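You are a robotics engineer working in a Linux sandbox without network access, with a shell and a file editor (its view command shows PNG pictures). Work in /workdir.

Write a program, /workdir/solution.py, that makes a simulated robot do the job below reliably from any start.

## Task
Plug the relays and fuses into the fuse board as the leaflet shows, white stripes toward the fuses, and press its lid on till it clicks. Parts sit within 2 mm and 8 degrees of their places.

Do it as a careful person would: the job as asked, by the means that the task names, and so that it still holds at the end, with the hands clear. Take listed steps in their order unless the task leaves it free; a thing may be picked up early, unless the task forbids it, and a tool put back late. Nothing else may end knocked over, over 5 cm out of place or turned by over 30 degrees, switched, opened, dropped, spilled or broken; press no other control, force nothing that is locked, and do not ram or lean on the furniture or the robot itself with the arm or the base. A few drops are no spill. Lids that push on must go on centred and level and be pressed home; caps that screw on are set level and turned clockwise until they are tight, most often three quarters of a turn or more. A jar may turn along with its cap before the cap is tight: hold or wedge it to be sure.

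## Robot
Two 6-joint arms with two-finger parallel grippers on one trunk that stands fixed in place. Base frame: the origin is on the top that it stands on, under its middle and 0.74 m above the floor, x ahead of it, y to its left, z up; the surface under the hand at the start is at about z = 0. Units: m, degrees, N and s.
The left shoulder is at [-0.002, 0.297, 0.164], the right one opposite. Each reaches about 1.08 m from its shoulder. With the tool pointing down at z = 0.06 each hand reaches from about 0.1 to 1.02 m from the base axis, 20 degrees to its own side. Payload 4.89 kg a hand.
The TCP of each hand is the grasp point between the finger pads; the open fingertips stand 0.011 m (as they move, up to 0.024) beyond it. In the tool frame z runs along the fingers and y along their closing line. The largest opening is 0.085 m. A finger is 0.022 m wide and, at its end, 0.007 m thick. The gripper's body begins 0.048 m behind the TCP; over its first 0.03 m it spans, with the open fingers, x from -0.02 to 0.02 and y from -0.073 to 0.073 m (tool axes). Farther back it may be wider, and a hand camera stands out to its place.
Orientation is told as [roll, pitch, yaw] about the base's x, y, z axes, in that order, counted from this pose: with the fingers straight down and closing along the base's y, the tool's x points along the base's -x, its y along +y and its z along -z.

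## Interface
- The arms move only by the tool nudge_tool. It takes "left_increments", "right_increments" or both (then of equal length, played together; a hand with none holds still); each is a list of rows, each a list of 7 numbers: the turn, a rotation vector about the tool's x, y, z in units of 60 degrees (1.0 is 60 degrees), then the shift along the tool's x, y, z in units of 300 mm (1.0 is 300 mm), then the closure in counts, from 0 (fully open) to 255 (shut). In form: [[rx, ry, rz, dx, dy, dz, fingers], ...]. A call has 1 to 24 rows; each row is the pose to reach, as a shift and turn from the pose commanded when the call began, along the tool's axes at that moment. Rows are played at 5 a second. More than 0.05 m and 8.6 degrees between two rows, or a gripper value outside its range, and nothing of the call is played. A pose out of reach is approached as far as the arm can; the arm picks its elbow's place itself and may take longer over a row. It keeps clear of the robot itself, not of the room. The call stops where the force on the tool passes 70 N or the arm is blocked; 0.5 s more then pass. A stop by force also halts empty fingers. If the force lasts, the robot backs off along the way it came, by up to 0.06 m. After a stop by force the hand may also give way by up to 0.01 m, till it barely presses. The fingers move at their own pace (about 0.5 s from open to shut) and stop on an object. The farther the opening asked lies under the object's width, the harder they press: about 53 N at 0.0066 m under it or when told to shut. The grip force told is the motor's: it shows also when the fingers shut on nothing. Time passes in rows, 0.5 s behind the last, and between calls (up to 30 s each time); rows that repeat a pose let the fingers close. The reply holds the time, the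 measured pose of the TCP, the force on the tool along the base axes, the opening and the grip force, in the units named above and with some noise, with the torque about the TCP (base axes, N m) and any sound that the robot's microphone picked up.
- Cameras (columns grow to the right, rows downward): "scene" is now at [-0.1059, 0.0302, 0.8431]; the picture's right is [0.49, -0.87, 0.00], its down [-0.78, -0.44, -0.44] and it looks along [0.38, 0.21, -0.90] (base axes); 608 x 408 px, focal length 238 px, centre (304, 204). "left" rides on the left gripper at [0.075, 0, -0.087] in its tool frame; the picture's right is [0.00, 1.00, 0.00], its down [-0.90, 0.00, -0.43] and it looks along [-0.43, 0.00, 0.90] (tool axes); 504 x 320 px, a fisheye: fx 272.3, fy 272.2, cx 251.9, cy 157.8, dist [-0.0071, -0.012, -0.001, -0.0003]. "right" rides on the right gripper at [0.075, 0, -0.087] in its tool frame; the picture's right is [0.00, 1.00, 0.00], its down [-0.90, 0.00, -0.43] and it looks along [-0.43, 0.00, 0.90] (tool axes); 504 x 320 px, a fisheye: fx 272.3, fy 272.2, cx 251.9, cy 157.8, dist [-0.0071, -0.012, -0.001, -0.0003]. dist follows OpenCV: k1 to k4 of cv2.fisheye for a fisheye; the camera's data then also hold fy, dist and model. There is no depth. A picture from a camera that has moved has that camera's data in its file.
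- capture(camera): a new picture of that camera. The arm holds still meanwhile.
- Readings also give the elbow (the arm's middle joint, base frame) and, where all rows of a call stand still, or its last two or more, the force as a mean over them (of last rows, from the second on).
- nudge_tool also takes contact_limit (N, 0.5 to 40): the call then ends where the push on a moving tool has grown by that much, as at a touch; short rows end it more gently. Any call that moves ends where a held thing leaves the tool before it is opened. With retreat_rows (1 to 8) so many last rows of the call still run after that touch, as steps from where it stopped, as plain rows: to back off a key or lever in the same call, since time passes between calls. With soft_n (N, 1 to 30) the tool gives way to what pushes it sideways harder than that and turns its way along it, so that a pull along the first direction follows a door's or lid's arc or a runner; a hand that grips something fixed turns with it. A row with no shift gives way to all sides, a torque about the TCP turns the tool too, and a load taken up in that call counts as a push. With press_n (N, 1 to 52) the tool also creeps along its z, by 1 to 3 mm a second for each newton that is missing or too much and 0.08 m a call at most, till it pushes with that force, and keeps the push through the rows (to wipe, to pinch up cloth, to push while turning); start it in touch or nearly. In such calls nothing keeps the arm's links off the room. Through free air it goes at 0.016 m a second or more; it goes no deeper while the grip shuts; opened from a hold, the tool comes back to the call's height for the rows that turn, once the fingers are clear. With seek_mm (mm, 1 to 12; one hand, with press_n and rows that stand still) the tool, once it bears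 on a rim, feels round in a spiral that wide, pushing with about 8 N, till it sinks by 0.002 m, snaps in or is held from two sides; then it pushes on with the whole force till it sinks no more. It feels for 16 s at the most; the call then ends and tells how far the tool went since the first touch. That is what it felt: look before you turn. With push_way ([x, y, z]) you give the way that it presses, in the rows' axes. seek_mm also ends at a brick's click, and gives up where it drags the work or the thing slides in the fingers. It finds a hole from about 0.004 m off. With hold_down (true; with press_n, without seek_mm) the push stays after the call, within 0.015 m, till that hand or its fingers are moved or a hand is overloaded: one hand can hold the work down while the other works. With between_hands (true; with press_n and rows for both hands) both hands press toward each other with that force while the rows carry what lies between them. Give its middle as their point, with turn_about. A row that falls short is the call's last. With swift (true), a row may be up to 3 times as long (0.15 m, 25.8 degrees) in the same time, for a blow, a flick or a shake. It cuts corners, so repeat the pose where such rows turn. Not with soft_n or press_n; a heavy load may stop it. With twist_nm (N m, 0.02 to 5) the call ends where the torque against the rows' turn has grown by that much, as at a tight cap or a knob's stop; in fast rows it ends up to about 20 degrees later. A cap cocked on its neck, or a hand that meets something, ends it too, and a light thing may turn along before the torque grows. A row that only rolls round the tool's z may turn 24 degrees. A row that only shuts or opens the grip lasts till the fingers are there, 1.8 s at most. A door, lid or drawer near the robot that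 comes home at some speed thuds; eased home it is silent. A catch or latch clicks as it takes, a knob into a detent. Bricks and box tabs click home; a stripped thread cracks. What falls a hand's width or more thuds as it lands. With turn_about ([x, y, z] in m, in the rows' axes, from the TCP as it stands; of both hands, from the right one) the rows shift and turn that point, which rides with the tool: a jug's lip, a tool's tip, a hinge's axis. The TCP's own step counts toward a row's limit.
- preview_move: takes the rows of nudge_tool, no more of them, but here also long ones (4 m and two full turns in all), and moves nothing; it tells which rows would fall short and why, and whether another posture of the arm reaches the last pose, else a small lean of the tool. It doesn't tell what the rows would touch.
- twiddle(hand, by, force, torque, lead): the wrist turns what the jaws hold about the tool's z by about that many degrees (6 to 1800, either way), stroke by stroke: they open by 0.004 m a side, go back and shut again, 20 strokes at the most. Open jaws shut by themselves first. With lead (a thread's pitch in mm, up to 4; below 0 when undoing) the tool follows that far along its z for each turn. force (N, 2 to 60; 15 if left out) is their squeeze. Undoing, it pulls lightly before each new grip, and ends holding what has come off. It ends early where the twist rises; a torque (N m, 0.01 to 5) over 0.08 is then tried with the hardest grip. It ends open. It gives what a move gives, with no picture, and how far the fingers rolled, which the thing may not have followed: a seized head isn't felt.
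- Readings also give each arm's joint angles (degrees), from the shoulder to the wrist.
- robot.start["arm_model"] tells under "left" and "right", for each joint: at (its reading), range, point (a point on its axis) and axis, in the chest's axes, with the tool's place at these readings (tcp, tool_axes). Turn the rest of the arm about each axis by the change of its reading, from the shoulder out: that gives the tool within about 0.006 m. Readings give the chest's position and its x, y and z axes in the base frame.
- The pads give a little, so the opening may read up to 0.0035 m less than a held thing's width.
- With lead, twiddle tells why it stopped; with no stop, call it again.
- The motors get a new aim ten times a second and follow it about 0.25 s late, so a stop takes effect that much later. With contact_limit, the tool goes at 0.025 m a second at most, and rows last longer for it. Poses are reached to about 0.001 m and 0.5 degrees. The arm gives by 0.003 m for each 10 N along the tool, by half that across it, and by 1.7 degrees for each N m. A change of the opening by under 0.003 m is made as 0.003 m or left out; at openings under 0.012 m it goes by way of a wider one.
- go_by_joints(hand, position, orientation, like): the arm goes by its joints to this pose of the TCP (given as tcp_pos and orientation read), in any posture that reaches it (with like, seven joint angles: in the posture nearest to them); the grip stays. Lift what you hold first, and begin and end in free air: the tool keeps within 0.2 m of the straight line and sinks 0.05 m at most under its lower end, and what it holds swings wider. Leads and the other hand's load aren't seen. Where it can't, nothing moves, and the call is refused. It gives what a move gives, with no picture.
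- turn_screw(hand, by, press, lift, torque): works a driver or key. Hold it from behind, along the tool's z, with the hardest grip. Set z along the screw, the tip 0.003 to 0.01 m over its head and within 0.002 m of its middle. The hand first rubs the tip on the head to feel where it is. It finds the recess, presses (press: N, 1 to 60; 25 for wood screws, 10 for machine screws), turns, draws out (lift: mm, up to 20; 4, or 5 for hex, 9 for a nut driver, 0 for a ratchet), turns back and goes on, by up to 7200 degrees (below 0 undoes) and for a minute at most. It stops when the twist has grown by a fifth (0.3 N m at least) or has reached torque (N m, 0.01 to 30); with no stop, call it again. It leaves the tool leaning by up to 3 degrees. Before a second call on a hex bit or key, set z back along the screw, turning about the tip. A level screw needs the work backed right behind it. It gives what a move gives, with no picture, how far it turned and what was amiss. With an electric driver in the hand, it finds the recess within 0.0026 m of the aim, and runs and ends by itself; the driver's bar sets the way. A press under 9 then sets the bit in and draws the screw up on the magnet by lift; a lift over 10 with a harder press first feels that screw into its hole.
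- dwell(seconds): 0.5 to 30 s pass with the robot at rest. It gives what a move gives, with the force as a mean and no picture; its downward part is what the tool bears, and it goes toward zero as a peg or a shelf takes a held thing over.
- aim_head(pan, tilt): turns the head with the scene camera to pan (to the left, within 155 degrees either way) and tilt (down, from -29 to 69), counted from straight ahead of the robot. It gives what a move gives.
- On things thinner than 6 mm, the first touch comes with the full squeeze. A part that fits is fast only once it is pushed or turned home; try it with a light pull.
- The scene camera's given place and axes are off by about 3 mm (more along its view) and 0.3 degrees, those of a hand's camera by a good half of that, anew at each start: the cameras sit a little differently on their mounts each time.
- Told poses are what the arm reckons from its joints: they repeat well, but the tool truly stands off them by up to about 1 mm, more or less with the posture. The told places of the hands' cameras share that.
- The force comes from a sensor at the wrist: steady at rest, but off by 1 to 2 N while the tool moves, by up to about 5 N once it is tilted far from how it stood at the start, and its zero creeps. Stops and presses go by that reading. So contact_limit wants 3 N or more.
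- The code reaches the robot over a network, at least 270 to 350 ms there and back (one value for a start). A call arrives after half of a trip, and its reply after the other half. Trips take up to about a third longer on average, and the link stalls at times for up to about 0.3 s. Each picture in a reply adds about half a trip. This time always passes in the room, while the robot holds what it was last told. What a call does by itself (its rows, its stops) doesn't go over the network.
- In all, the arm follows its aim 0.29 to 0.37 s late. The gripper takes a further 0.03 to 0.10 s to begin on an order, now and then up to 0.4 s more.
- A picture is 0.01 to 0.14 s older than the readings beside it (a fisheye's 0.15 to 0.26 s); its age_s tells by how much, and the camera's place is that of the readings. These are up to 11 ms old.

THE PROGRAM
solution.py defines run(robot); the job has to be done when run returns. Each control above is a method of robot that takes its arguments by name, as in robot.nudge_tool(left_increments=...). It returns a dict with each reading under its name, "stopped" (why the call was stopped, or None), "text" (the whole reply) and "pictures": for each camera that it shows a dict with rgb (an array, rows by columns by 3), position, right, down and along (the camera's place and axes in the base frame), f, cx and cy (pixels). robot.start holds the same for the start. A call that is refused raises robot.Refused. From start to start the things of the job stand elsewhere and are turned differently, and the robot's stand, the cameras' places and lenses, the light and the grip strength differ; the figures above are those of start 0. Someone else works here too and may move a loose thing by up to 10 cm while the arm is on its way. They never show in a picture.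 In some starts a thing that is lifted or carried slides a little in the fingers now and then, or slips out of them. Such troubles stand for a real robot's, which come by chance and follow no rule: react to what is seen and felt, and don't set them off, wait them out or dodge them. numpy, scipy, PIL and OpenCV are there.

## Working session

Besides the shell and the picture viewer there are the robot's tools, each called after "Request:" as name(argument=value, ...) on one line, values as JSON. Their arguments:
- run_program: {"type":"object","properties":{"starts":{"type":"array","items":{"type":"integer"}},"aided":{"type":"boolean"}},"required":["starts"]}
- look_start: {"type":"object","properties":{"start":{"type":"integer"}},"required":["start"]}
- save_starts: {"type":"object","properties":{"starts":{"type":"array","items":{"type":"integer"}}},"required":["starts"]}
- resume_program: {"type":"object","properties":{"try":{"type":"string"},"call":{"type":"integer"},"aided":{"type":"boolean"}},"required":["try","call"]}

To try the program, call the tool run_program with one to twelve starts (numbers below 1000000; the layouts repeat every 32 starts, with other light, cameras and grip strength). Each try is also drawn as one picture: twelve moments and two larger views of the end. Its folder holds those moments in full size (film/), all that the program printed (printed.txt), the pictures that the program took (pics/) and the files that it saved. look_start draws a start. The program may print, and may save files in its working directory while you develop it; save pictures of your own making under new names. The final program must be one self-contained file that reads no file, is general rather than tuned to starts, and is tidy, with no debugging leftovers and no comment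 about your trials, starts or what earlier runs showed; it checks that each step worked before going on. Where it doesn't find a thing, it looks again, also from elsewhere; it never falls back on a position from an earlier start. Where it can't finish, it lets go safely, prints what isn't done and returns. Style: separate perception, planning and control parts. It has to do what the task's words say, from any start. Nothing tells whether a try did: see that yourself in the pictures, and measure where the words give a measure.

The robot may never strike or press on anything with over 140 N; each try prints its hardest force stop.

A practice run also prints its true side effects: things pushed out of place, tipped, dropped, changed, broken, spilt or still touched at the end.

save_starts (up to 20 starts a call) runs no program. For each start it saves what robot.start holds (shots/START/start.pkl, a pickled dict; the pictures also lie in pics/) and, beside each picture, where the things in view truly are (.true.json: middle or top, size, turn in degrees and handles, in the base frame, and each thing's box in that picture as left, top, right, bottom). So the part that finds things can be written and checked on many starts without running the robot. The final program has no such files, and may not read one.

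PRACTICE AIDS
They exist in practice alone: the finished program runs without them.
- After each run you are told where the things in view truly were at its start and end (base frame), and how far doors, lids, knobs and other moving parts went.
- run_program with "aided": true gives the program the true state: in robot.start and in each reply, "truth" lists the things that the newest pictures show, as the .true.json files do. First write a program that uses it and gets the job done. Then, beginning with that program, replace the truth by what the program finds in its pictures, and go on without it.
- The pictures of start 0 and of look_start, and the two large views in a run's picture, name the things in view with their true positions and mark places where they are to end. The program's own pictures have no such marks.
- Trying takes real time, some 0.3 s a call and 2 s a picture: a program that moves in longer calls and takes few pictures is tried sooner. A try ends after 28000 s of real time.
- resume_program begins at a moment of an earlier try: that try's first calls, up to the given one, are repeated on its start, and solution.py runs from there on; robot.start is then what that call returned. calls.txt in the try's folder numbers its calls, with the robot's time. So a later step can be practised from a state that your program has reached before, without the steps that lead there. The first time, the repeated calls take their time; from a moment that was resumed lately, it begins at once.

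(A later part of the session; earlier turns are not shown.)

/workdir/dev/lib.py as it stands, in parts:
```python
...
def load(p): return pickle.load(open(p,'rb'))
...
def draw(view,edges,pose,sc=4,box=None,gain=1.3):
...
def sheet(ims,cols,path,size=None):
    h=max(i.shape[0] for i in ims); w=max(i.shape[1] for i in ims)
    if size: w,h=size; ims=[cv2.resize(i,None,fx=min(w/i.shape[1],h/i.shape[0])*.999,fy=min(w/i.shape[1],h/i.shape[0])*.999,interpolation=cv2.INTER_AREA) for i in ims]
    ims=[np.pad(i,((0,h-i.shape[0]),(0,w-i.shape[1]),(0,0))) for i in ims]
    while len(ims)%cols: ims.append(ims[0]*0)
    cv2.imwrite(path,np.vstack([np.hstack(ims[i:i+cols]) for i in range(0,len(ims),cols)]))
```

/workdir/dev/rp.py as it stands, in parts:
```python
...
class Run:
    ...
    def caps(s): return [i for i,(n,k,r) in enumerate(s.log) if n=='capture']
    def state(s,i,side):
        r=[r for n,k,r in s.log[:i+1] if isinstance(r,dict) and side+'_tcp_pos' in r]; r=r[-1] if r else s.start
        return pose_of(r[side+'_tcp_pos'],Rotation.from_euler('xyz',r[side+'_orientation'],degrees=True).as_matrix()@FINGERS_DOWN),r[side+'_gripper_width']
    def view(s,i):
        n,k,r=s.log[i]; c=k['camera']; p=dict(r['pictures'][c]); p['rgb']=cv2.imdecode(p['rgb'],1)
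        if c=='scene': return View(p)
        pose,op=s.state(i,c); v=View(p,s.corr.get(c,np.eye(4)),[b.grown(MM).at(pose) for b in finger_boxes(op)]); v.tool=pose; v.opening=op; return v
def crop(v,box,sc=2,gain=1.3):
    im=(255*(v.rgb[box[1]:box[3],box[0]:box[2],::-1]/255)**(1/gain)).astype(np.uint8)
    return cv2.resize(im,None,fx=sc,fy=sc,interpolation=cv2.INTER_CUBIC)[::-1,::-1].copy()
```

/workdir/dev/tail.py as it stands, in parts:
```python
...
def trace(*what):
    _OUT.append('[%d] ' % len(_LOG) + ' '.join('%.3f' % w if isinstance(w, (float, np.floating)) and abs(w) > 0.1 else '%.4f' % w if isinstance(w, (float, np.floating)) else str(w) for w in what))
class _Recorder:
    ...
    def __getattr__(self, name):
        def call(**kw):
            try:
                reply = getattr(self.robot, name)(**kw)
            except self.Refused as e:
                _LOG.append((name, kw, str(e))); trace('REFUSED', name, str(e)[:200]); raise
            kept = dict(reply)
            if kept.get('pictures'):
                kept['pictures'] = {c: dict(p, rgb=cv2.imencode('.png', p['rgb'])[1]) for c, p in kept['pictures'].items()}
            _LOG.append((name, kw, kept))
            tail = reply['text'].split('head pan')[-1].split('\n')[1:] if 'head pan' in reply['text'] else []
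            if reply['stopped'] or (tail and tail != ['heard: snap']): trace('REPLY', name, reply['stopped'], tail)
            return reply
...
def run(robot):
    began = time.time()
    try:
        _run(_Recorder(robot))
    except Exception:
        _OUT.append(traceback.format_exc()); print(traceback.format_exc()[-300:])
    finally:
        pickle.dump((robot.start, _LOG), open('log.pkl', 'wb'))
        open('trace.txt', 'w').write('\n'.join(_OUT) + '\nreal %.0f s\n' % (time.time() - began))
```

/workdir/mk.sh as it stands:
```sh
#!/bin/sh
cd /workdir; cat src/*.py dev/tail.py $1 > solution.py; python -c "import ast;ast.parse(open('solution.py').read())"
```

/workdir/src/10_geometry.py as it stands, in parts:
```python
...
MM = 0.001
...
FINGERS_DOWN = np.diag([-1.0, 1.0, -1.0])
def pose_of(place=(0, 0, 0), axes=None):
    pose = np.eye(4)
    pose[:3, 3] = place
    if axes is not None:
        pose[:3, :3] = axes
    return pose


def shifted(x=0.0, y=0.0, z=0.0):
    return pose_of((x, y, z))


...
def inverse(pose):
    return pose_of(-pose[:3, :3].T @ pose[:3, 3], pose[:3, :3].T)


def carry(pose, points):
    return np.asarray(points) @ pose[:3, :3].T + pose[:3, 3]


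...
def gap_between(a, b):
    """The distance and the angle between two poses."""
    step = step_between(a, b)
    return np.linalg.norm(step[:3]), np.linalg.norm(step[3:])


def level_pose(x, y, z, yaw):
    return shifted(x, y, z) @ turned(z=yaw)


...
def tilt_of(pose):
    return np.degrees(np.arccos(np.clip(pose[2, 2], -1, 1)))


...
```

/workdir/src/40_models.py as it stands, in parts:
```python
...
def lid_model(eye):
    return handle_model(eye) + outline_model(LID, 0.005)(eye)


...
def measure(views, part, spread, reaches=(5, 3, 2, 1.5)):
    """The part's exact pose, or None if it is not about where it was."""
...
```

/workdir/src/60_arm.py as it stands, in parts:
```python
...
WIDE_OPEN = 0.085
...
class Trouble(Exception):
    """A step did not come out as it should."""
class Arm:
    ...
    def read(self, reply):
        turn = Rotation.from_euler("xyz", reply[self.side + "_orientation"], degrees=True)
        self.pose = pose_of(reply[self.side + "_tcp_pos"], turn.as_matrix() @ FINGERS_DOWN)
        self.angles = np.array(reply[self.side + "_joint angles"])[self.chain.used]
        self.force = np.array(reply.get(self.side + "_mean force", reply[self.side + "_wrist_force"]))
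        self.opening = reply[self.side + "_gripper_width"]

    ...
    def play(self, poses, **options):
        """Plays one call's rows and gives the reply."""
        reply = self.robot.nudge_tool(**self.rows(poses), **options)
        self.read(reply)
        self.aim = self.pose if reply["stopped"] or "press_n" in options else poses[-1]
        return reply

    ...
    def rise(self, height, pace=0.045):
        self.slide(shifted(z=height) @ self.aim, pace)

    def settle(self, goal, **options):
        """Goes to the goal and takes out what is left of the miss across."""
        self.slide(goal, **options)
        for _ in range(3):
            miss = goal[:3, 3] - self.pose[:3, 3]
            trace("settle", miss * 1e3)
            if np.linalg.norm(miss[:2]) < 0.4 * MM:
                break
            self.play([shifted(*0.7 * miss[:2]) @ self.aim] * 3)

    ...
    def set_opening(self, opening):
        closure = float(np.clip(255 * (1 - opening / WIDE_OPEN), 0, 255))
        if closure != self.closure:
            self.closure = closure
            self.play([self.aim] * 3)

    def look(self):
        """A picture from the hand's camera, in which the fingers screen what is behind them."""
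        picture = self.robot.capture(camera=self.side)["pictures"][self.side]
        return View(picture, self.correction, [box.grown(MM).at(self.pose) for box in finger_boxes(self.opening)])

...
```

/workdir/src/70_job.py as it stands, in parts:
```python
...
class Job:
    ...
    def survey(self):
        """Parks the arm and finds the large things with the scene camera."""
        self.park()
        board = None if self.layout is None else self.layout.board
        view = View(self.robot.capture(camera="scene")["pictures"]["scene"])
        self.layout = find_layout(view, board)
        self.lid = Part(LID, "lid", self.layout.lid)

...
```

View /workdir/tmp/a.png

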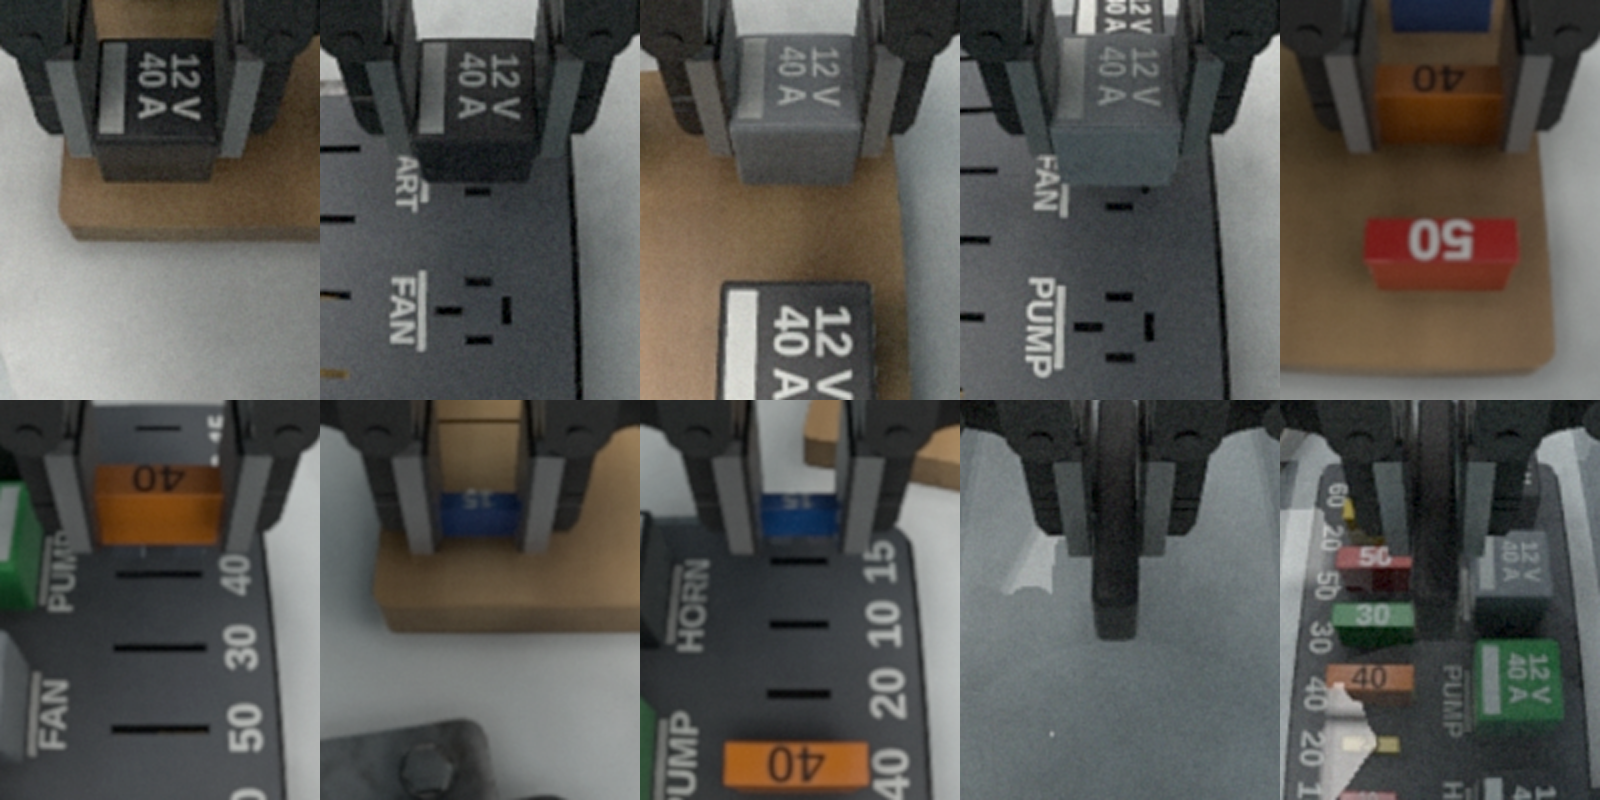

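```bash
cd /workdir && python - <<'E'
import re
p='dev/tail.py'; s=open(p).read()
s=s.replace("""            try:
                reply = getattr(self.robot, name)(**kw)
""","""            began = time.time()
            try:
                reply = getattr(self.robot, name)(**kw)
""").replace("kept = dict(reply)","kept = dict(reply, real=time.time() - began, clock=began)")
open(p,'w').write(s)
p='src/60_arm.py'; s=open(p).read()
s=s.replace("""        for _ in range(3):
            miss = goal[:3, 3] - self.pose[:3, 3]
            trace("settle", miss * 1e3)
            if np.linalg.norm(miss[:2]) < 0.4 * MM:
                break
            self.play([shifted(*0.7 * miss[:2]) @ self.aim] * 3)""","""        for _ in range(2):
            miss = goal[:3, 3] - self.pose[:3, 3]
            trace("settle", miss * 1e3)
            if np.abs(miss[:2]).max() < 0.65 * MM:
                break
            self.play([shifted(*0.7 * miss[:2]) @ self.aim] * 2)""")
open(p,'w').write(s)
E
cat > dev/x1.py <<'E'


def _feel(self):
    arm = self.arm
    if arm.opening < 0.004:
        arm.look(); arm.load = None
        raise Trouble("slipped out")
    pose = measure([arm.look()], replace(arm.load, pose=arm.pose @ arm.load.pose), [0.01 * MM, 3 * MM, 3 * MM, 4, 0.01, 0.01], (10, 6, 3, 2, 1.5))
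    if pose is not None and gap_between(pose, arm.pose @ arm.load.pose)[0] > 0.003:
        trace("SLID")
        arm.load.pose = inverse(arm.pose) @ pose
Job.feel_load = _feel
_fill = Job.fill
def _retry(self, block, socket):
    for attempt in range(2):
        try:
            return _fill(self, block, socket)
        except Trouble as trouble:
            trace("TROUBLE", trouble)
            self.arm.look()
            if self.arm.load is not None and self.arm.opening > 0.004:
                raise
            self.arm.load = None
            self.arm.set_opening(self.arm.opening + 0.006)
            self.arm.rise(0.06)
            self.arm.set_opening(WIDE_OPEN)
            self.arm.look()
            self.survey()
            self.loose = []
Job.fill = _retry
E
./mk.sh dev/x1.py
```

```text
(no output)
```

Request:
run_program(starts=[1,2,3,4], aided=true)

```text
start 1: the program ran to its end; ended at 586 s after 326 calls; force stops 0; side effects: none; picture: runs/016_start1/film.png
truly, at the start (base frame, m): large blue fuse middle [0.207, -0.232, 0.022], turned -83.0 degrees; large yellow fuse middle [0.262, -0.187, 0.022], turned -83.0 degrees; large red fuse middle [0.198, -0.157, 0.022], turned -83.0 degrees; large green fuse middle [0.271, -0.262, 0.022], turned -83.0 degrees; large orange fuse middle [0.202, -0.194, 0.022], turned -83.0 degrees; small yellow fuse middle [0.267, -0.225, 0.021], turned -83.0 degrees; small red fuse middle [0.212, -0.27, 0.021], turned -83.0 degrees; small blue fuse middle [0.257, -0.149, 0.021], turned -83.0 degrees; black relay middle [0.01, 0.169, 0.026], turned -87.0 degrees; grey relay middle [0.067, 0.232, 0.026], turned -87.0 degrees; green relay middle [0.007, 0.229, 0.026], turned -87.0 degrees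; black relay middle [0.07, 0.172, 0.026], turned -87.0 degrees; clear lid middle [0.212, 0.261, 0.032], turned -68.0 degrees; fuse board leaflet middle [0.463, -0.025, 0.133], turned -103.0 degrees; fuse block middle [0.235, -0.209, 0.009], turned -83.0 degrees
truly, at the end (base frame, m): large blue fuse middle [0.157, 0.072, 0.045], turned -90.0 degrees; large yellow fuse middle [0.157, 0.049, 0.044], turned -90.0 degrees; large red fuse middle [0.198, -0.157, 0.022], turned -83.0 degrees; large green fuse middle [0.157, 0.003, 0.045], turned -90.0 degrees; large orange fuse middle [0.157, -0.02, 0.044], turned -90.0 degrees; small yellow fuse middle [0.157, -0.041, 0.043], turned -90.0 degrees; small red fuse middle [0.157, -0.06, 0.044], turned -90.0 degrees; small blue fuse middle [0.157, -0.079, 0.043], turned -90.0 degrees; black relay middle [0.207, 0.066, 0.048], turned -90.0 degrees; grey relay middle [0.207, 0.022, 0.048], turned -90.0 degrees; green relay middle [0.207, -0.022, 0.048], turned -90.0 degrees; black relay middle [0.207, -0.066, 0.048], turned -90.0 degrees; clear lid middle [0.18, 0.0, 0.064], turned -90.0 degrees

start 2: the program ran to its end; ended at 509 s after 298 calls; force stops 0; side effects: fb lid is still touched; picture: runs/016_start2/film.png
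truly, at the start (base frame, m): large blue fuse middle [0.012, -0.172, 0.022], turned -100.0 degrees; large yellow fuse middle [0.078, -0.145, 0.022], turned -100.0 degrees; large red fuse middle [0.025, -0.098, 0.022], turned -100.0 degrees; large green fuse middle [0.065, -0.22, 0.022], turned -100.0 degrees; large orange fuse middle [0.019, -0.135, 0.022], turned -100.0 degrees; small blue fuse middle [0.084, -0.107, 0.021], turned -100.0 degrees; black relay middle [0.078, 0.106, 0.026], turned -88.0 degrees; grey relay middle [0.136, 0.168, 0.026], turned -88.0 degrees; green relay middle [0.076, 0.166, 0.026], turned -88.0 degrees; black relay middle [0.138, 0.108, 0.026], turned -88.0 degrees; clear lid middle [0.334, 0.184, 0.032], turned -93.0 degrees; fuse board leaflet middle [0.407, -0.148, 0.133], turned -94.0 degrees
truly, at the end (base frame, m): large blue fuse middle [0.157, 0.022, 0.046], turned -90.0 degrees; large yellow fuse middle [0.157, -0.001, 0.046], turned -90.0 degrees; large red fuse middle [0.157, -0.024, 0.045], turned -90.0 degrees; large green fuse middle [0.157, -0.047, 0.044], turned -90.0 degrees; large orange fuse middle [0.157, -0.07, 0.045], turned -90.0 degrees; small yellow fuse middle [0.157, -0.091, 0.043], turned -90.0 degrees; small red fuse middle [0.157, -0.11, 0.043], turned -90.0 degrees; small blue fuse middle [0.157, -0.129, 0.044], turned -90.0 degrees; black relay middle [0.207, 0.016, 0.048], turned -90.0 degrees; grey relay middle [0.207, -0.028, 0.048], turned -90.0 degrees; green relay middle [0.207, -0.072, 0.048], turned -90.0 degrees; black relay middle [0.207, -0.116, 0.048], turned -90.0 degrees; clear lid middle [0.333, 0.184, 0.038], turned -93.0 degrees; relay block middle [0.107, 0.137, 0.009], turned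 -88.0 degrees; fuse board leaflet middle [0.407, -0.148, 0.133], turned -94.0 degrees; scrap tray middle [0.225, 0.545, 0.015], turned -90.0 degrees
rse(arm.load.pose), but=self.lid if shape == LID else None)
    ~~~~~~~~~~~^^^^^^^^^^^^^^^^^^^^^^^^^^^^^^^^^^^^^^^^^^^^^^^^^^^^^^^^^^^^^^^^^^^^^^^^^^^^^^^^^^^^^^^^^^
  File "solution.py", line 1004, in travel
    raise Trouble("no clear way for the arm")
<run_path>.Trouble: no clear way for the arm

start 3: the program ran to its end; ended at 620 s after 326 calls; force stops 0; side effects: none; picture: runs/016_start3/film.png
truly, at the start (base frame, m): large blue fuse middle [0.226, -0.232, 0.022], turned -73.0 degrees; large yellow fuse middle [0.272, -0.179, 0.022], turned -73.0 degrees; large red fuse middle [0.204, -0.16, 0.022], turned -73.0 degrees; large green fuse middle [0.294, -0.251, 0.022], turned -73.0 degrees; large orange fuse middle [0.215, -0.196, 0.022], turned -73.0 degrees; small yellow fuse middle [0.283, -0.215, 0.021], turned -73.0 degrees; small red fuse middle [0.237, -0.269, 0.021], turned -73.0 degrees; small blue fuse middle [0.261, -0.142, 0.021], turned -73.0 degrees; black relay middle [0.007, 0.2, 0.026], turned -97.0 degrees; grey relay middle [0.074, 0.252, 0.026], turned -97.0 degrees; green relay middle [0.014, 0.26, 0.026], turned -97.0 degrees; black relay middle [0.066, 0.193, 0.026], turned -97.0 degrees; clear lid middle [0.231, 0.229, 0.032], turned -88.0 degrees; fuse board leaflet middle [0.466, 0.042, 0.133], turned -85.0 degrees; fuse block middle [0.249, -0.206, 0.009], turned -73.0 degrees
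truly, at the end (base frame, m): large blue fuse middle [0.157, 0.072, 0.045], turned -90.0 degrees; large yellow fuse middle [0.157, 0.049, 0.045], turned -90.0 degrees; large red fuse middle [0.204, -0.16, 0.022], turned -73.0 degrees; large green fuse middle [0.157, 0.003, 0.044], turned -90.0 degrees; large orange fuse middle [0.157, -0.02, 0.045], turned -90.0 degrees; small yellow fuse middle [0.157, -0.041, 0.043], turned -90.0 degrees; small red fuse middle [0.157, -0.06, 0.044], turned -90.0 degrees; small blue fuse middle [0.157, -0.079, 0.043], turned -90.0 degrees; black relay middle [0.207, 0.066, 0.048], turned -90.0 degrees; grey relay middle [0.207, 0.022, 0.048], turned -90.0 degrees; green relay middle [0.207, -0.022, 0.048], turned -90.0 degrees; black relay middle [0.207, -0.066, 0.048], turned -90.0 degrees; clear lid middle [0.18, 0.0, 0.064], turned -90.0 degrees

start 4: the program ran to its end; ended at 560 s after 307 calls; force stops 0; side effects: none; picture: runs/016_start4/film.png
truly, at the start (base frame, m): large blue fuse middle [0.026, -0.198, 0.022], turned -108.0 degrees; large yellow fuse middle [0.095, -0.181, 0.022], turned -108.0 degrees; large red fuse middle [0.05, -0.126, 0.022], turned -108.0 degrees; large green fuse middle [0.071, -0.253, 0.022], turned -108.0 degrees; large orange fuse middle [0.038, -0.162, 0.022], turned -108.0 degrees; small blue fuse middle [0.107, -0.145, 0.021], turned -108.0 degrees; black relay middle [0.047, 0.125, 0.026], turned -86.0 degrees; grey relay middle [0.102, 0.189, 0.026], turned -86.0 degrees; green relay middle [0.042, 0.185, 0.026], turned -86.0 degrees; black relay middle [0.107, 0.129, 0.026], turned -86.0 degrees; clear lid middle [0.286, 0.224, 0.032], turned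 -97.0 degrees; fuse board leaflet middle [0.501, -0.096, 0.133], turned -82.0 degrees
truly, at the end (base frame, m): large blue fuse middle [0.157, 0.072, 0.045], turned -90.0 degrees; large yellow fuse middle [0.157, 0.049, 0.045], turned -90.0 degrees; large red fuse middle [0.157, 0.026, 0.044], turned -90.0 degrees; large green fuse middle [0.157, 0.003, 0.045], turned -90.0 degrees; large orange fuse middle [0.157, -0.02, 0.044], turned -90.0 degrees; small yellow fuse middle [0.157, -0.041, 0.044], turned -90.0 degrees; small red fuse middle [0.157, -0.06, 0.043], turned -90.0 degrees; small blue fuse middle [0.157, -0.079, 0.043], turned -90.0 degrees; black relay middle [0.207, 0.066, 0.048], turned -90.0 degrees; grey relay middle [0.207, 0.022, 0.048], turned -90.0 degrees; green relay middle [0.207, -0.022, 0.048], turned -90.0 degrees; black relay middle [0.207, -0.066, 0.048], turned -90.0 degrees; clear lid middle [0.18, 0.005, 0.068], turned -90.0 degrees
```

```bash
cd /workdir; ls runs | tail -4; for d in $(ls runs | tail -4); do echo == $d; grep -E "TROUBLE|SLID|REPLY|REFUSED|real|Error|Trouble" runs/$d/trace.txt | cut -c1-220; done
```

```text
016_start1
016_start2
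016_start3
016_start4
== 016_start1
[175] TROUBLE it is not in its block
[189] TROUBLE it is not in its block
real 1326 s
== 016_start2
    raise Trouble("no clear way for the arm")
<run_path>.Trouble: no clear way for the arm
real 1130 s
== 016_start3
[175] TROUBLE it is not in its block
[189] TROUBLE it is not in its block
real 1403 s
== 016_start4
[295] SLID
real 1283 s
```

```bash
cd /workdir && tail -22 runs/016_start4/trace.txt | cut -c1-170; grep -A9 "scores" runs/016_start1/trace.txt | sed -n 11,22p | cut -c1-150; python - <<'E'
exec(open('/workdir/dev/rp.py').read())
r=Run('016_start4')
print(r.log[294][2].get('truth'))
for i in r.caps()[-5:]:
    v=r.view(i); t=[t for t in r.log[i][2]['truth'] if 'lid' in str(t)]
    print(i,getattr(v,'tool',np.eye(4))[:3,3],t)
for n in '1234':
    r=Run('016_start'+n)
    d={}
    for nm,k,rep in r.log:
        if isinstance(rep,dict): d.setdefault(nm,[]).append(rep['real'])
    print({k:(len(v),int(sum(v))) for k,v in d.items()})
E
```

```text
[272] settle [-0.03 -0.04  0.08]
[273] push -5 [ 0.33 -0.36  5.12] [-1.42  1.7   8.23] False None
[274] push 8 [ 0.33 -0.56  1.42] [-2.31  3.91 13.5 ] True None
[278] measure yellow [ 0.09 -0.54  0.35 -0.03  0.02 -0.01] 0.918 45 0.209
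[282] sweep 0.877
[282] sweep 0.865
[282] sweep 0.800
[282] sweep 0.974
[284] hold lid 0.0000 90.000
[287] measure lid [-3.77 -5.61  0.    0.   -0.    0.45] 0.812 130 1
[289] settle [-0.25 -0.11 -0.1 ]
[290] width 0.0101
[291] measure lid [ 0.    1.19 -1.38  0.66  0.    0.  ] 0.305 29 1
[295] measure lid [ 0.   -3.66  3.04 -0.36  0.    0.  ] 0.455 45 1
[295] SLID
[296] settle [-0.04 -0.4  -0.92]
[297] push -9 [ 0.24  0.5  10.92] [-1.18 -3.83 19.22] False None
[298] push 8 [ 0.44  0.7  10.82] [-1.54 -4.94 36.8 ] False None
[299] push 18 [ 1.14  1.3  10.82] [-1.94 -5.63 44.42] False None
[300] push 28 [ 1.84  1.7  10.62] [-1.43 -6.78 54.09] False None
[304] measure lid [ 0.3   0.4   1.19 -0.19 -1.04  1.17] 0.521 85 1
real 1283 s
--
[130] scores [[0.04 0.   0.12 0.   0.   0.   0.3  0.  ]
 [0.   0.   0.   0.   0.26 0.15 0.   0.  ]
 [0.7  0.   0.01 0.   0.   0.   0.   0.  ]
 [0.01 0.   0.08 0.   0.   0.   0.   0.  ]
 [0.   0.46 0.   0.   0.   0.   0.   0.  ]
 [0.01 0.   0.   0.34 0.   0.   0.   0.71]
 [0.   0.   0.   0.72 0.   0.   0.   0.45]
 [0.   0.   0.   0.   0.08 0.37 0.   0.  ]]
[130] parts [('red', 19, array([ 0.21, -0.27]), 7), ('blue', 29, array([ 0.21, -0.23]), 7), ('orange', 29, array([ 0.2 , -0.19]), 7), ('green', 29, ar
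[131] hold orange 0.0000 -90.000
--
[{'name': 'large blue fuse', 'centre': [0.157, 0.072, 0.045], 'size': [0.009, 0.029, 0.034], 'yaw': -90.0, 'tilt': 0, 'foot_top_z': [0.027, 0.062]}, {'name': 'large yellow fuse', 'centre': [0.157, 0.049, 0.045], 'size': [0.009, 0.029, 0.034], 'yaw': -90.0, 'tilt': 0, 'foot_top_z': [0.027, 0.062]}, {'name': 'large red fuse', 'centre': [0.157, 0.026, 0.044], 'size': [0.009, 0.029, 0.034], 'yaw': -90.0, 'tilt': 0, 'foot_top_z': [0.027, 0.062]}, {'name': 'large green fuse', 'centre': [0.157, 0.003, 0.045], 'size': [0.009, 0.029, 0.034], 'yaw': -90.0, 'tilt': 0, 'foot_top_z': [0.027, 0.062]}, {'name': 'large orange fuse', 'centre': [0.157, -0.02, 0.044], 'size': [0.009, 0.029, 0.034], 'yaw': -90.0, 'tilt': 0, 'foot_top_z': [0.027, 0.062]}, {'name': 'small yellow fuse', 'centre': [0.157, -0.041, 0.044], 'size': [0.005, 0.019, 0.019], 'yaw': -90.0, 'tilt': 0, 'foot_top_z': [0.035, 0.053]}, {'name': 'small red fuse', 'centre': [0.157, -0.06, 0.043], 'size': [0.005, 0.019, 0.019], 'yaw': -90.0, 'tilt': 0, 'foot_top_z': [0.034, 0.052]}, {'name': 'small blue fuse', 'centre': [0.157, -0.079, 0.043], 'size': [0.005, 0.019, 0.019], 'yaw': -90.0, 'tilt': 0, 'foot_top_z': [0.034, 0.052]}, {'name': 'black relay', 'centre': [0.207, 0.066, 0.048], 'size': [0.028, 0.028, 0.037], 'yaw': -90.0, 'tilt': 0, 'foot_top_z': [0.029, 0.066]}, {'name': 'grey relay', 'centre': [0.207, 0.022, 0.048], 'size': [0.028, 0.028, 0.037], 'yaw': -90.0, 'tilt': 0, 'foot_top_z': [0.029, 0.066]}, {'name': 'green relay', 'centre': [0.207, -0.022, 0.048], 'size': [0.028, 0.028, 0.037], 'yaw': -90.0, 'tilt': 0, 'foot_top_z': [0.029, 0.066]}, {'name': 'black relay', 'centre': [0.207, -0.066, 0.048], 'size': [0.028, 0.028, 0.037], 'yaw': -90.0, 'tilt': 1, 'foot_top_z': [0.029, 0.066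]}, {'name': 'clear lid', 'centre': [0.182, 0.0, 0.107], 'size': [0.191, 0.115, 0.064], 'yaw': -90.0, 'tilt': 0, 'foot_top_z': [0.075, 0.14]}, {'name': 'relay block', 'centre': [0.076, 0.157, 0.009], 'size': [0.11, 0.11, 0.018], 'yaw': -86.0, 'tilt': 0, 'foot_top_z': [0.0, 0.018]}, {'name': 'fuse block', 'centre': [0.061, -0.189, 0.009], 'size': [0.156, 0.11, 0.018], 'yaw': -108.0, 'tilt': 0, 'foot_top_z': [0.0, 0.018]}, {'name': 'fuse board leaflet', 'centre': [0.501, -0.096, 0.133], 'size': [0.42, 0.193, 0.265], 'yaw': -82.0, 'tilt': 0, 'foot_top_z': [0.0, 0.265]}]
281 [0. 0. 0.] [{'name': 'clear lid', 'centre': [0.286, 0.224, 0.032], 'size': [0.191, 0.115, 0.064], 'yaw': -97.0, 'tilt': 0, 'foot_top_z': [0.0, 0.064]}]
286 [0.293 0.228 0.098] [{'name': 'clear lid', 'centre': [0.286, 0.224, 0.032], 'size': [0.191, 0.115, 0.064], 'yaw': -97.0, 'tilt': 0, 'foot_top_z': [0.0, 0.064]}]
290 [0.288 0.223 0.072] [{'name': 'clear lid', 'centre': [0.288, 0.224, 0.032], 'size': [0.191, 0.115, 0.064], 'yaw': -97.0, 'tilt': 0, 'foot_top_z': [0.0, 0.064]}]
294 [ 0.182 -0.001  0.147] [{'name': 'clear lid', 'centre': [0.182, 0.0, 0.107], 'size': [0.191, 0.115, 0.064], 'yaw': -90.0, 'tilt': 0, 'foot_top_z': [0.075, 0.14]}]
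303 [0.182 0.003 0.141] [{'name': 'clear lid', 'centre': [0.18, 0.005, 0.068], 'size': [0.191, 0.115, 0.064], 'yaw': -90.0, 'tilt': 3, 'foot_top_z': [0.032, 0.104]}]
{'aim_head': (1, 2), 'nudge_tool': (203, 1045), 'capture': (75, 159), 'preview_move': (47, 70)}
{'aim_head': (1, 2), 'nudge_tool': (184, 891), 'capture': (65, 134), 'preview_move': (48, 65)}
{'aim_head': (1, 1), 'nudge_tool': (203, 1093), 'capture': (75, 183), 'preview_move': (47, 76)}
{'aim_head': (1, 1), 'nudge_tool': (198, 1010), 'capture': (67, 164), 'preview_move': (41, 70)}
```

```bash
cd /workdir && cat >> dev/rp.py <<'E'
def held_report(r):
    out=[]
    for i in r.caps():
        n,k,rep=r.log[i]
        if k['camera']=='scene' or 'truth' not in rep: continue
        tool,op=r.state(i,k['camera'])
        st=[x for _,_,x in r.log[:i] if isinstance(x,dict) and k['camera']+'_finger_force' in x][-1]
        if st[k['camera']+'_finger_force']<20: continue
        if not rep['truth']: continue
        t=min(rep['truth'],key=lambda t:np.linalg.norm(np.array(t['centre'])-tool[:3,3]))
        out.append((i,t['name'],carry(inverse(tool),t['centre'])*1e3,t.get('tilt'),round(tilt_of(tool@pose_of(axes=FINGERS_DOWN)))))
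    return out
def moved_report(r):
    last={}
    for i in r.caps():
        for t in r.log[i][2].get('truth',[]):
            if 'block' in t['name'] or 'leaflet' in t['name'] or 'tray' in t['name'] or 'lid' in t['name']:
                c=np.array(t['centre'])
                if t['name'] in last and np.linalg.norm(c-last[t['name']][0])>0.0025 and c[2]<0.035+0.2*('leaflet' in t['name']): print('  moved',i,t['name'],last[t['name']],c,t['yaw'])
                last[t['name']]=(c,t['yaw'],i)
E
python - <<'E'
exec(open('/workdir/dev/rp.py').read())
np.set_printoptions(precision=1)
for n in '1234':
    r=Run('016_start'+n); h=held_report(r); print(n)
    for a,b in zip(h,h[1:]):
        if a[1]==b[1] and b[0]-a[0]<9 and (np.abs(a[2]-b[2]).max()>1.3 or abs(a[3]-b[3])>1): print(a,b)
    np.set_printoptions(precision=3); moved_report(r); np.set_printoptions(precision=1)
r=Run('016_start4')
ims=[]
for i,(x,y,z,yaw) in ((286,(0.286,0.224,0,-7)),(290,(0.288,0.224,0,-7)),(294,(0.182,0,0.075,0))):
    v=r.view(i); p=level_pose(x,y,z,yaw); e=lid_model(carry(inverse(p),v.pose[:3,3]))
    ims.append(draw(v,e,p,2,(0,0,504,320)))
ims.append(crop(r.view(303),(0,0,504,320)))
sheet(ims,2,'tmp/a.png')
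E
```

```text
1
2
3
4
```

View /workdir/tmp/a.png

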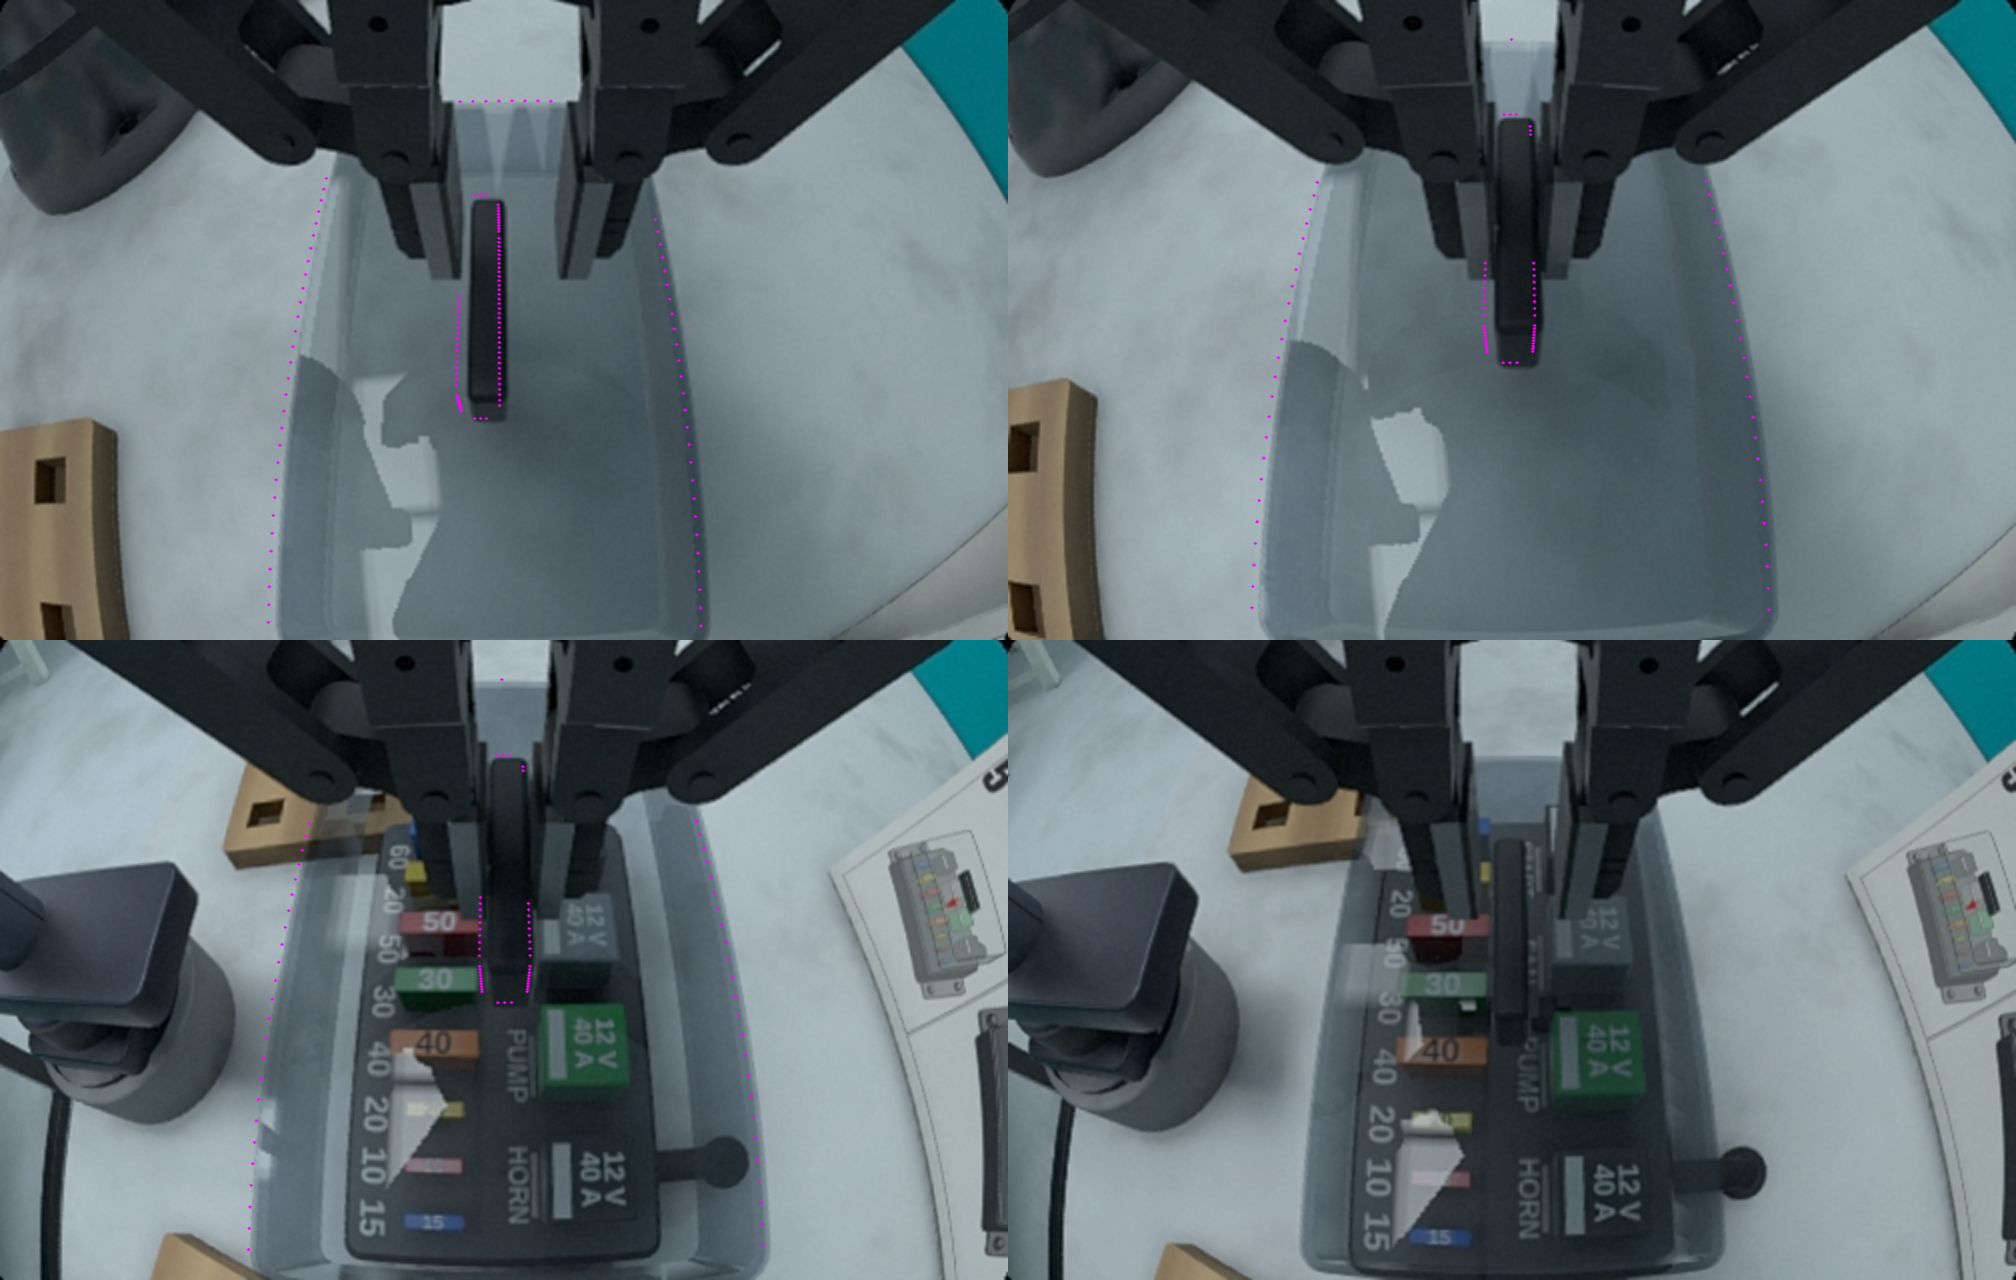

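```bash
cd /workdir && grep -h calibrate runs/015*/trace.txt runs/016*/trace.txt; grep -E "measure (black|grey|green)|push 28|push 18" runs/016_start4/trace.txt | head -24 | cut -c1-120; python - <<'E'
exec(open('/workdir/dev/rp.py').read())
r=Run('016_start4')
for i in r.caps():
    k=r.log[i][1]['camera']
    if k=='right':
        v=r.view(i); rel=inverse(v.tool)@v.told
        if i<40 or i>270: print(i,rel[:3,3]*1e3,Rotation.from_matrix(rel[:3,:3]).as_euler('xyz',degrees=True), r.log[i][2]['pictures'][k].get('age_s'))
E
```

```text
[19] calibrate [ 2.45 -0.24 -0.    0.2   0.05  0.08 -1.58  0.08 -0.77 -0.14  0.35  0.21] 0.970
[135] calibrate [ 2.86  0.71  0.   -0.08 -0.03  0.05 -0.38 -0.52  0.08 -0.11  0.13  0.07] 0.970
[20] calibrate [ 2.85 -4.15  0.    0.04  0.08 -0.02 -0.07 -0.85  2.63  0.15  0.27  0.13] 0.957
[124] calibrate [ 2.69  0.12  0.    0.05 -0.01  0.04  0.53 -1.85 -0.67 -0.32 -0.18 -0.09] 0.950
[20] calibrate [ 2.91  0.    0.   -0.07  0.03  0.33  0.13  0.35  1.54 -0.14  0.05  0.02] 0.972
[120] calibrate [ 2.88  0.32  0.    0.12 -0.06  0.28 -0.08 -0.6   0.12 -0.14  0.05  0.03] 0.937
[20] calibrate [ 2.8  -0.19  0.    0.15 -0.02  0.02 -0.51 -0.22  1.11 -0.45  0.13  0.07] 0.961
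[124] calibrate [ 2.28  1.3   0.   -0.09 -0.    1.49  1.7  -0.91 -0.05 -0.29 -0.1  -0.05] 0.922
[20] calibrate [ 1.16  0.38  0.    0.06  0.06  0.07  0.75  0.96  2.03 -0.26  0.29  0.12] 0.970
[121] calibrate [ 3.21 -1.49 -0.    0.    0.    0.26  1.89  1.13 -1.95 -0.06  0.04 -0.03] 0.947
[30] measure black [ 0.19  0.14 -0.   -0.   -0.    0.16] 0.928 129 0.533
[33] measure black [ 0.   -0.81  0.14 -0.98 -0.    0.  ] 0.495 54 0.487
[37] measure black [ 0.   -0.31 -0.04 -0.96  0.    0.  ] 0.486 53 0.241
[41] push 18 [-0.99  0.09  0.35] [-5.54 -5.52 19.37] True None
[45] measure black [-0.1   0.14 -0.23 -0.51  0.27  0.13] 1.000 139 0.183
[49] measure grey [ 0.16 -0.24  0.   -0.    0.   -0.27] 0.863 120 0.365
[52] measure grey [-0.    0.13  0.17 -0.73 -0.    0.  ] 0.600 51 0.0997
[56] measure grey [ 0.   -0.33  0.55  0.47  0.    0.  ] 0.486 53 0.0288
[60] push 18 [-0.97 -0.34  1.81] [-6.18 -6.81 28.09] False None
[61] push 28 [-1.17 -0.24  0.01] [-6.29 -6.34 28.36] True None
[65] measure grey [ 0.17  0.16  0.79  0.06 -0.26  0.13] 0.719 100 0.314
[69] measure green [ 0.27 -0.14 -0.   -0.    0.    0.16] 0.921 128 0.307
[72] measure green [ 0.   -0.56  0.9   1.79 -0.    0.  ] 0.468 51 0.240
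[76] measure green [ 0.   -0.29  0.23 -0.65  0.    0.  ] 0.541 59 0.215
[80] push 18 [-0.86  0.05  2.16] [-6.82 -5.63 26.72] False None
[81] push 28 [-0.96  0.05  0.26] [-7.9  -6.95 28.6 ] True None
[85] measure green [ 0.33 -0.25  0.5   0.38 -0.    0.18] 0.928 129 0.262
[89] measure black [ 0.72  0.13 -0.   -0.   -0.    0.01] 0.971 135 0.502
[92] measure black [ 0.   -0.66  0.26 -1.3   0.   -0.  ] 0.495 54 0.446
[96] measure black [ 0.    0.13 -0.68 -0.74  0.   -0.  ] 0.575 50 0.312
[100] push 18 [-0.45  0.23  0.3 ] [-7.22 -4.86 21.67] True None
[104] measure black [ 0.38  0.61  0.09 -0.26  0.45  0.08] 0.863 120 0.178
[142] push 18 [ 0.45 -0.2  -0.1 ] [-3.03  4.52 19.53] True None
[150] measure green [-0.17 -0.52 -0.   -0.    0.    0.08] 0.735 61 0.480
10 [ 74.448   1.148 -87.232] [-25.45    0.     89.971] 0.183
13 [ 74.152  -0.429 -87.171] [-25.479   0.007  90.049] 0.177
16 [ 75.654  -1.021 -87.466] [-25.486   0.008  90.025] 0.178
19 [ 75.955  -1.12  -87.466] [-25.504   0.01   90.033] 0.178
22 [ 74.936  -1.163 -87.507] [-25.546  -0.069  89.996] 0.163
25 [ 76.185  -0.399 -87.799] [-25.453   0.006  90.084] 0.173
29 [ 75.677  -1.058 -87.563] [-25.446  -0.059  90.013] 0.18
32 [ 75.677  -1.058 -87.563] [-25.441  -0.039  90.004] 0.181
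36 [ 75.346  -1.168 -87.396] [-25.496  -0.01   90.002] 0.17
286 [ 75.48   -1.269 -87.434] [-25.481  -0.021  90.059] 0.193
290 [ 75.132  -0.917 -87.435] [-25.521  -0.063  90.061] 0.164
294 [ 75.398  -0.985 -87.596] [-25.499  -0.018  89.991] 0.162
303 [ 75.434  -1.014 -87.43 ] [-25.537  -0.072  90.009] 0.187
```

```bash
cd /workdir && python - <<'E'
exec(open('/workdir/dev/rp.py').read())
np.set_printoptions(precision=2)
for name in ('015','016_start1','016_start2','016_start3','016_start4'):
    r=Run(name)
    for side in ('right','left'):
        A=[];b=[];idx=[]
        for i in r.caps():
            if r.log[i][1]['camera']==side:
                p=r.log[i][2]['pictures'][side]; tool,_=r.state(i,side)
                A.append(np.hstack([tool[:3,:3],np.eye(3)])); b.append((np.array(p['position'])-tool[:3,3])*1e3); idx.append((i,tool[:3,3]))
        A=np.array(A);b=np.array(b)
        d=b-A[:,:,:3]@np.array([75,0,-87.])
        print(name,side,'world diff mean',d.mean(0),'sd',d.std(0),'first4',d[:4].round(1).tolist())
        if name=='016_start4' and side=='right':
            for (i,p),x in zip(idx,d): print('   ',i,p,x)
E
```

```text
015 right world diff mean [-0.64 -0.83  0.42] sd [0.18 0.17 0.14] first4 [[-0.2, -0.9, 0.6], [-0.8, -0.6, 0.2], [-0.6, -0.7, 0.6], [-0.8, -0.6, 0.5]]
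015 left world diff mean [0.16 0.31 0.28] sd [0.17 0.17 0.17] first4 [[0.0, 0.2, 0.3], [-0.2, 0.1, 0.2], [-0.2, 0.5, 0.4], [0.3, 0.2, 0.5]]
016_start1 right world diff mean [-0.37 -1.02  0.45] sd [0.14 0.15 0.16] first4 [[-0.3, -1.1, 0.5], [-0.7, -1.0, 0.1], [-0.2, -0.9, 0.4], [-0.5, -1.1, 0.5]]
016_start1 left world diff mean [0.04 0.31 0.26] sd [0.18 0.14 0.15] first4 [[0.4, -0.0, 0.2], [-0.3, 0.4, 0.2], [0.0, 0.5, 0.5], [0.0, 0.5, 0.2]]
016_start2 right world diff mean [ 0.16 -1.16  0.42] sd [0.13 0.19 0.14] first4 [[-0.0, -0.7, 0.4], [-0.1, -1.0, 0.3], [0.5, -1.1, 0.5], [0.3, -1.3, 0.2]]
016_start2 left world diff mean [-0.02  0.39  0.28] sd [0.17 0.19 0.18] first4 [[-0.2, -0.2, 0.3], [-0.1, 0.3, 0.4], [-0.0, 0.3, 0.2], [-0.0, 0.6, 0.4]]
016_start3 right world diff mean [-0.96  0.17  0.44] sd [0.17 0.16 0.13] first4 [[-1.1, 0.2, 0.5], [-1.1, 0.1, 0.5], [-0.8, 0.2, 0.6], [-0.9, 0.1, 0.6]]
016_start3 left world diff mean [ 0.26 -0.01  0.27] sd [0.15 0.17 0.13] first4 [[0.2, -0.2, 0.3], [0.1, -0.3, 0.2], [-0.1, 0.2, 0.3], [0.0, -0.1, 0.4]]
016_start4 right world diff mean [ 1.02 -0.54  0.47] sd [0.11 0.16 0.14] first4 [[1.1, -0.6, 0.2], [0.8, -0.4, 0.2], [1.0, -0.7, 0.5], [1.1, -1.0, 0.5]]
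    10 [ 0.18 -0.02  0.12] [ 1.15 -0.55  0.23]
    13 [ 0.2  -0.    0.12] [ 0.85 -0.43  0.17]
    16 [0.18 0.01 0.14] [ 1.02 -0.65  0.47]
    19 [0.18 0.02 0.09] [ 1.12 -0.95  0.47]
    22 [0.09 0.17 0.14] [ 1.08 -0.43  0.5 ]
    25 [0.07 0.17 0.12] [ 0.86 -0.91  0.8 ]
    29 [0.05 0.12 0.08] [ 1.11 -0.6   0.56]
    32 [0.05 0.12 0.05] [ 1.11 -0.6   0.56]
    36 [0.21 0.07 0.1 ] [ 1.17 -0.35  0.39]
    44 [0.21 0.06 0.1 ] [ 1.04 -0.5   0.36]
    48 [0.1  0.19 0.08] [ 0.91 -0.68  0.27]
    51 [0.1  0.19 0.05] [ 0.87 -0.29  0.54]
    55 [0.21 0.02 0.09] [ 1.14 -0.76  0.61]
    64 [0.21 0.02 0.1 ] [ 0.97 -0.6   0.6 ]
    68 [0.04 0.18 0.08] [ 0.85 -0.61  0.46]
    71 [0.04 0.18 0.05] [ 1.15 -0.61  0.46]
    75 [ 0.21 -0.02  0.1 ] [ 0.94 -0.5   0.36]
    84 [ 0.21 -0.02  0.1 ] [ 0.91 -0.55  0.33]
    88 [0.11 0.13 0.08] [ 0.96 -0.51  0.5 ]
    91 [0.11 0.13 0.05] [ 0.96 -0.41  0.6 ]
    95 [ 0.21 -0.07  0.09] [ 0.97 -0.55  0.37]
    103 [ 0.21 -0.07  0.1 ] [ 1.22 -0.39  0.63]
    286 [0.29 0.23 0.1 ] [ 1.2  -0.64  0.43]
    290 [0.29 0.22 0.07] [ 0.9  -0.24  0.43]
    294 [ 0.18 -0.    0.15] [ 0.98 -0.41  0.6 ]
    303 [0.18 0.   0.14] [ 1.01 -0.44  0.42]
016_start4 left world diff mean [-0.22  0.16  0.28] sd [0.13 0.16 0.15] first4 [[-0.2, -0.2, 0.0], [-0.4, 0.0, 0.5], [-0.2, 0.0, 0.5], [-0.5, 0.2, 0.3]]
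```

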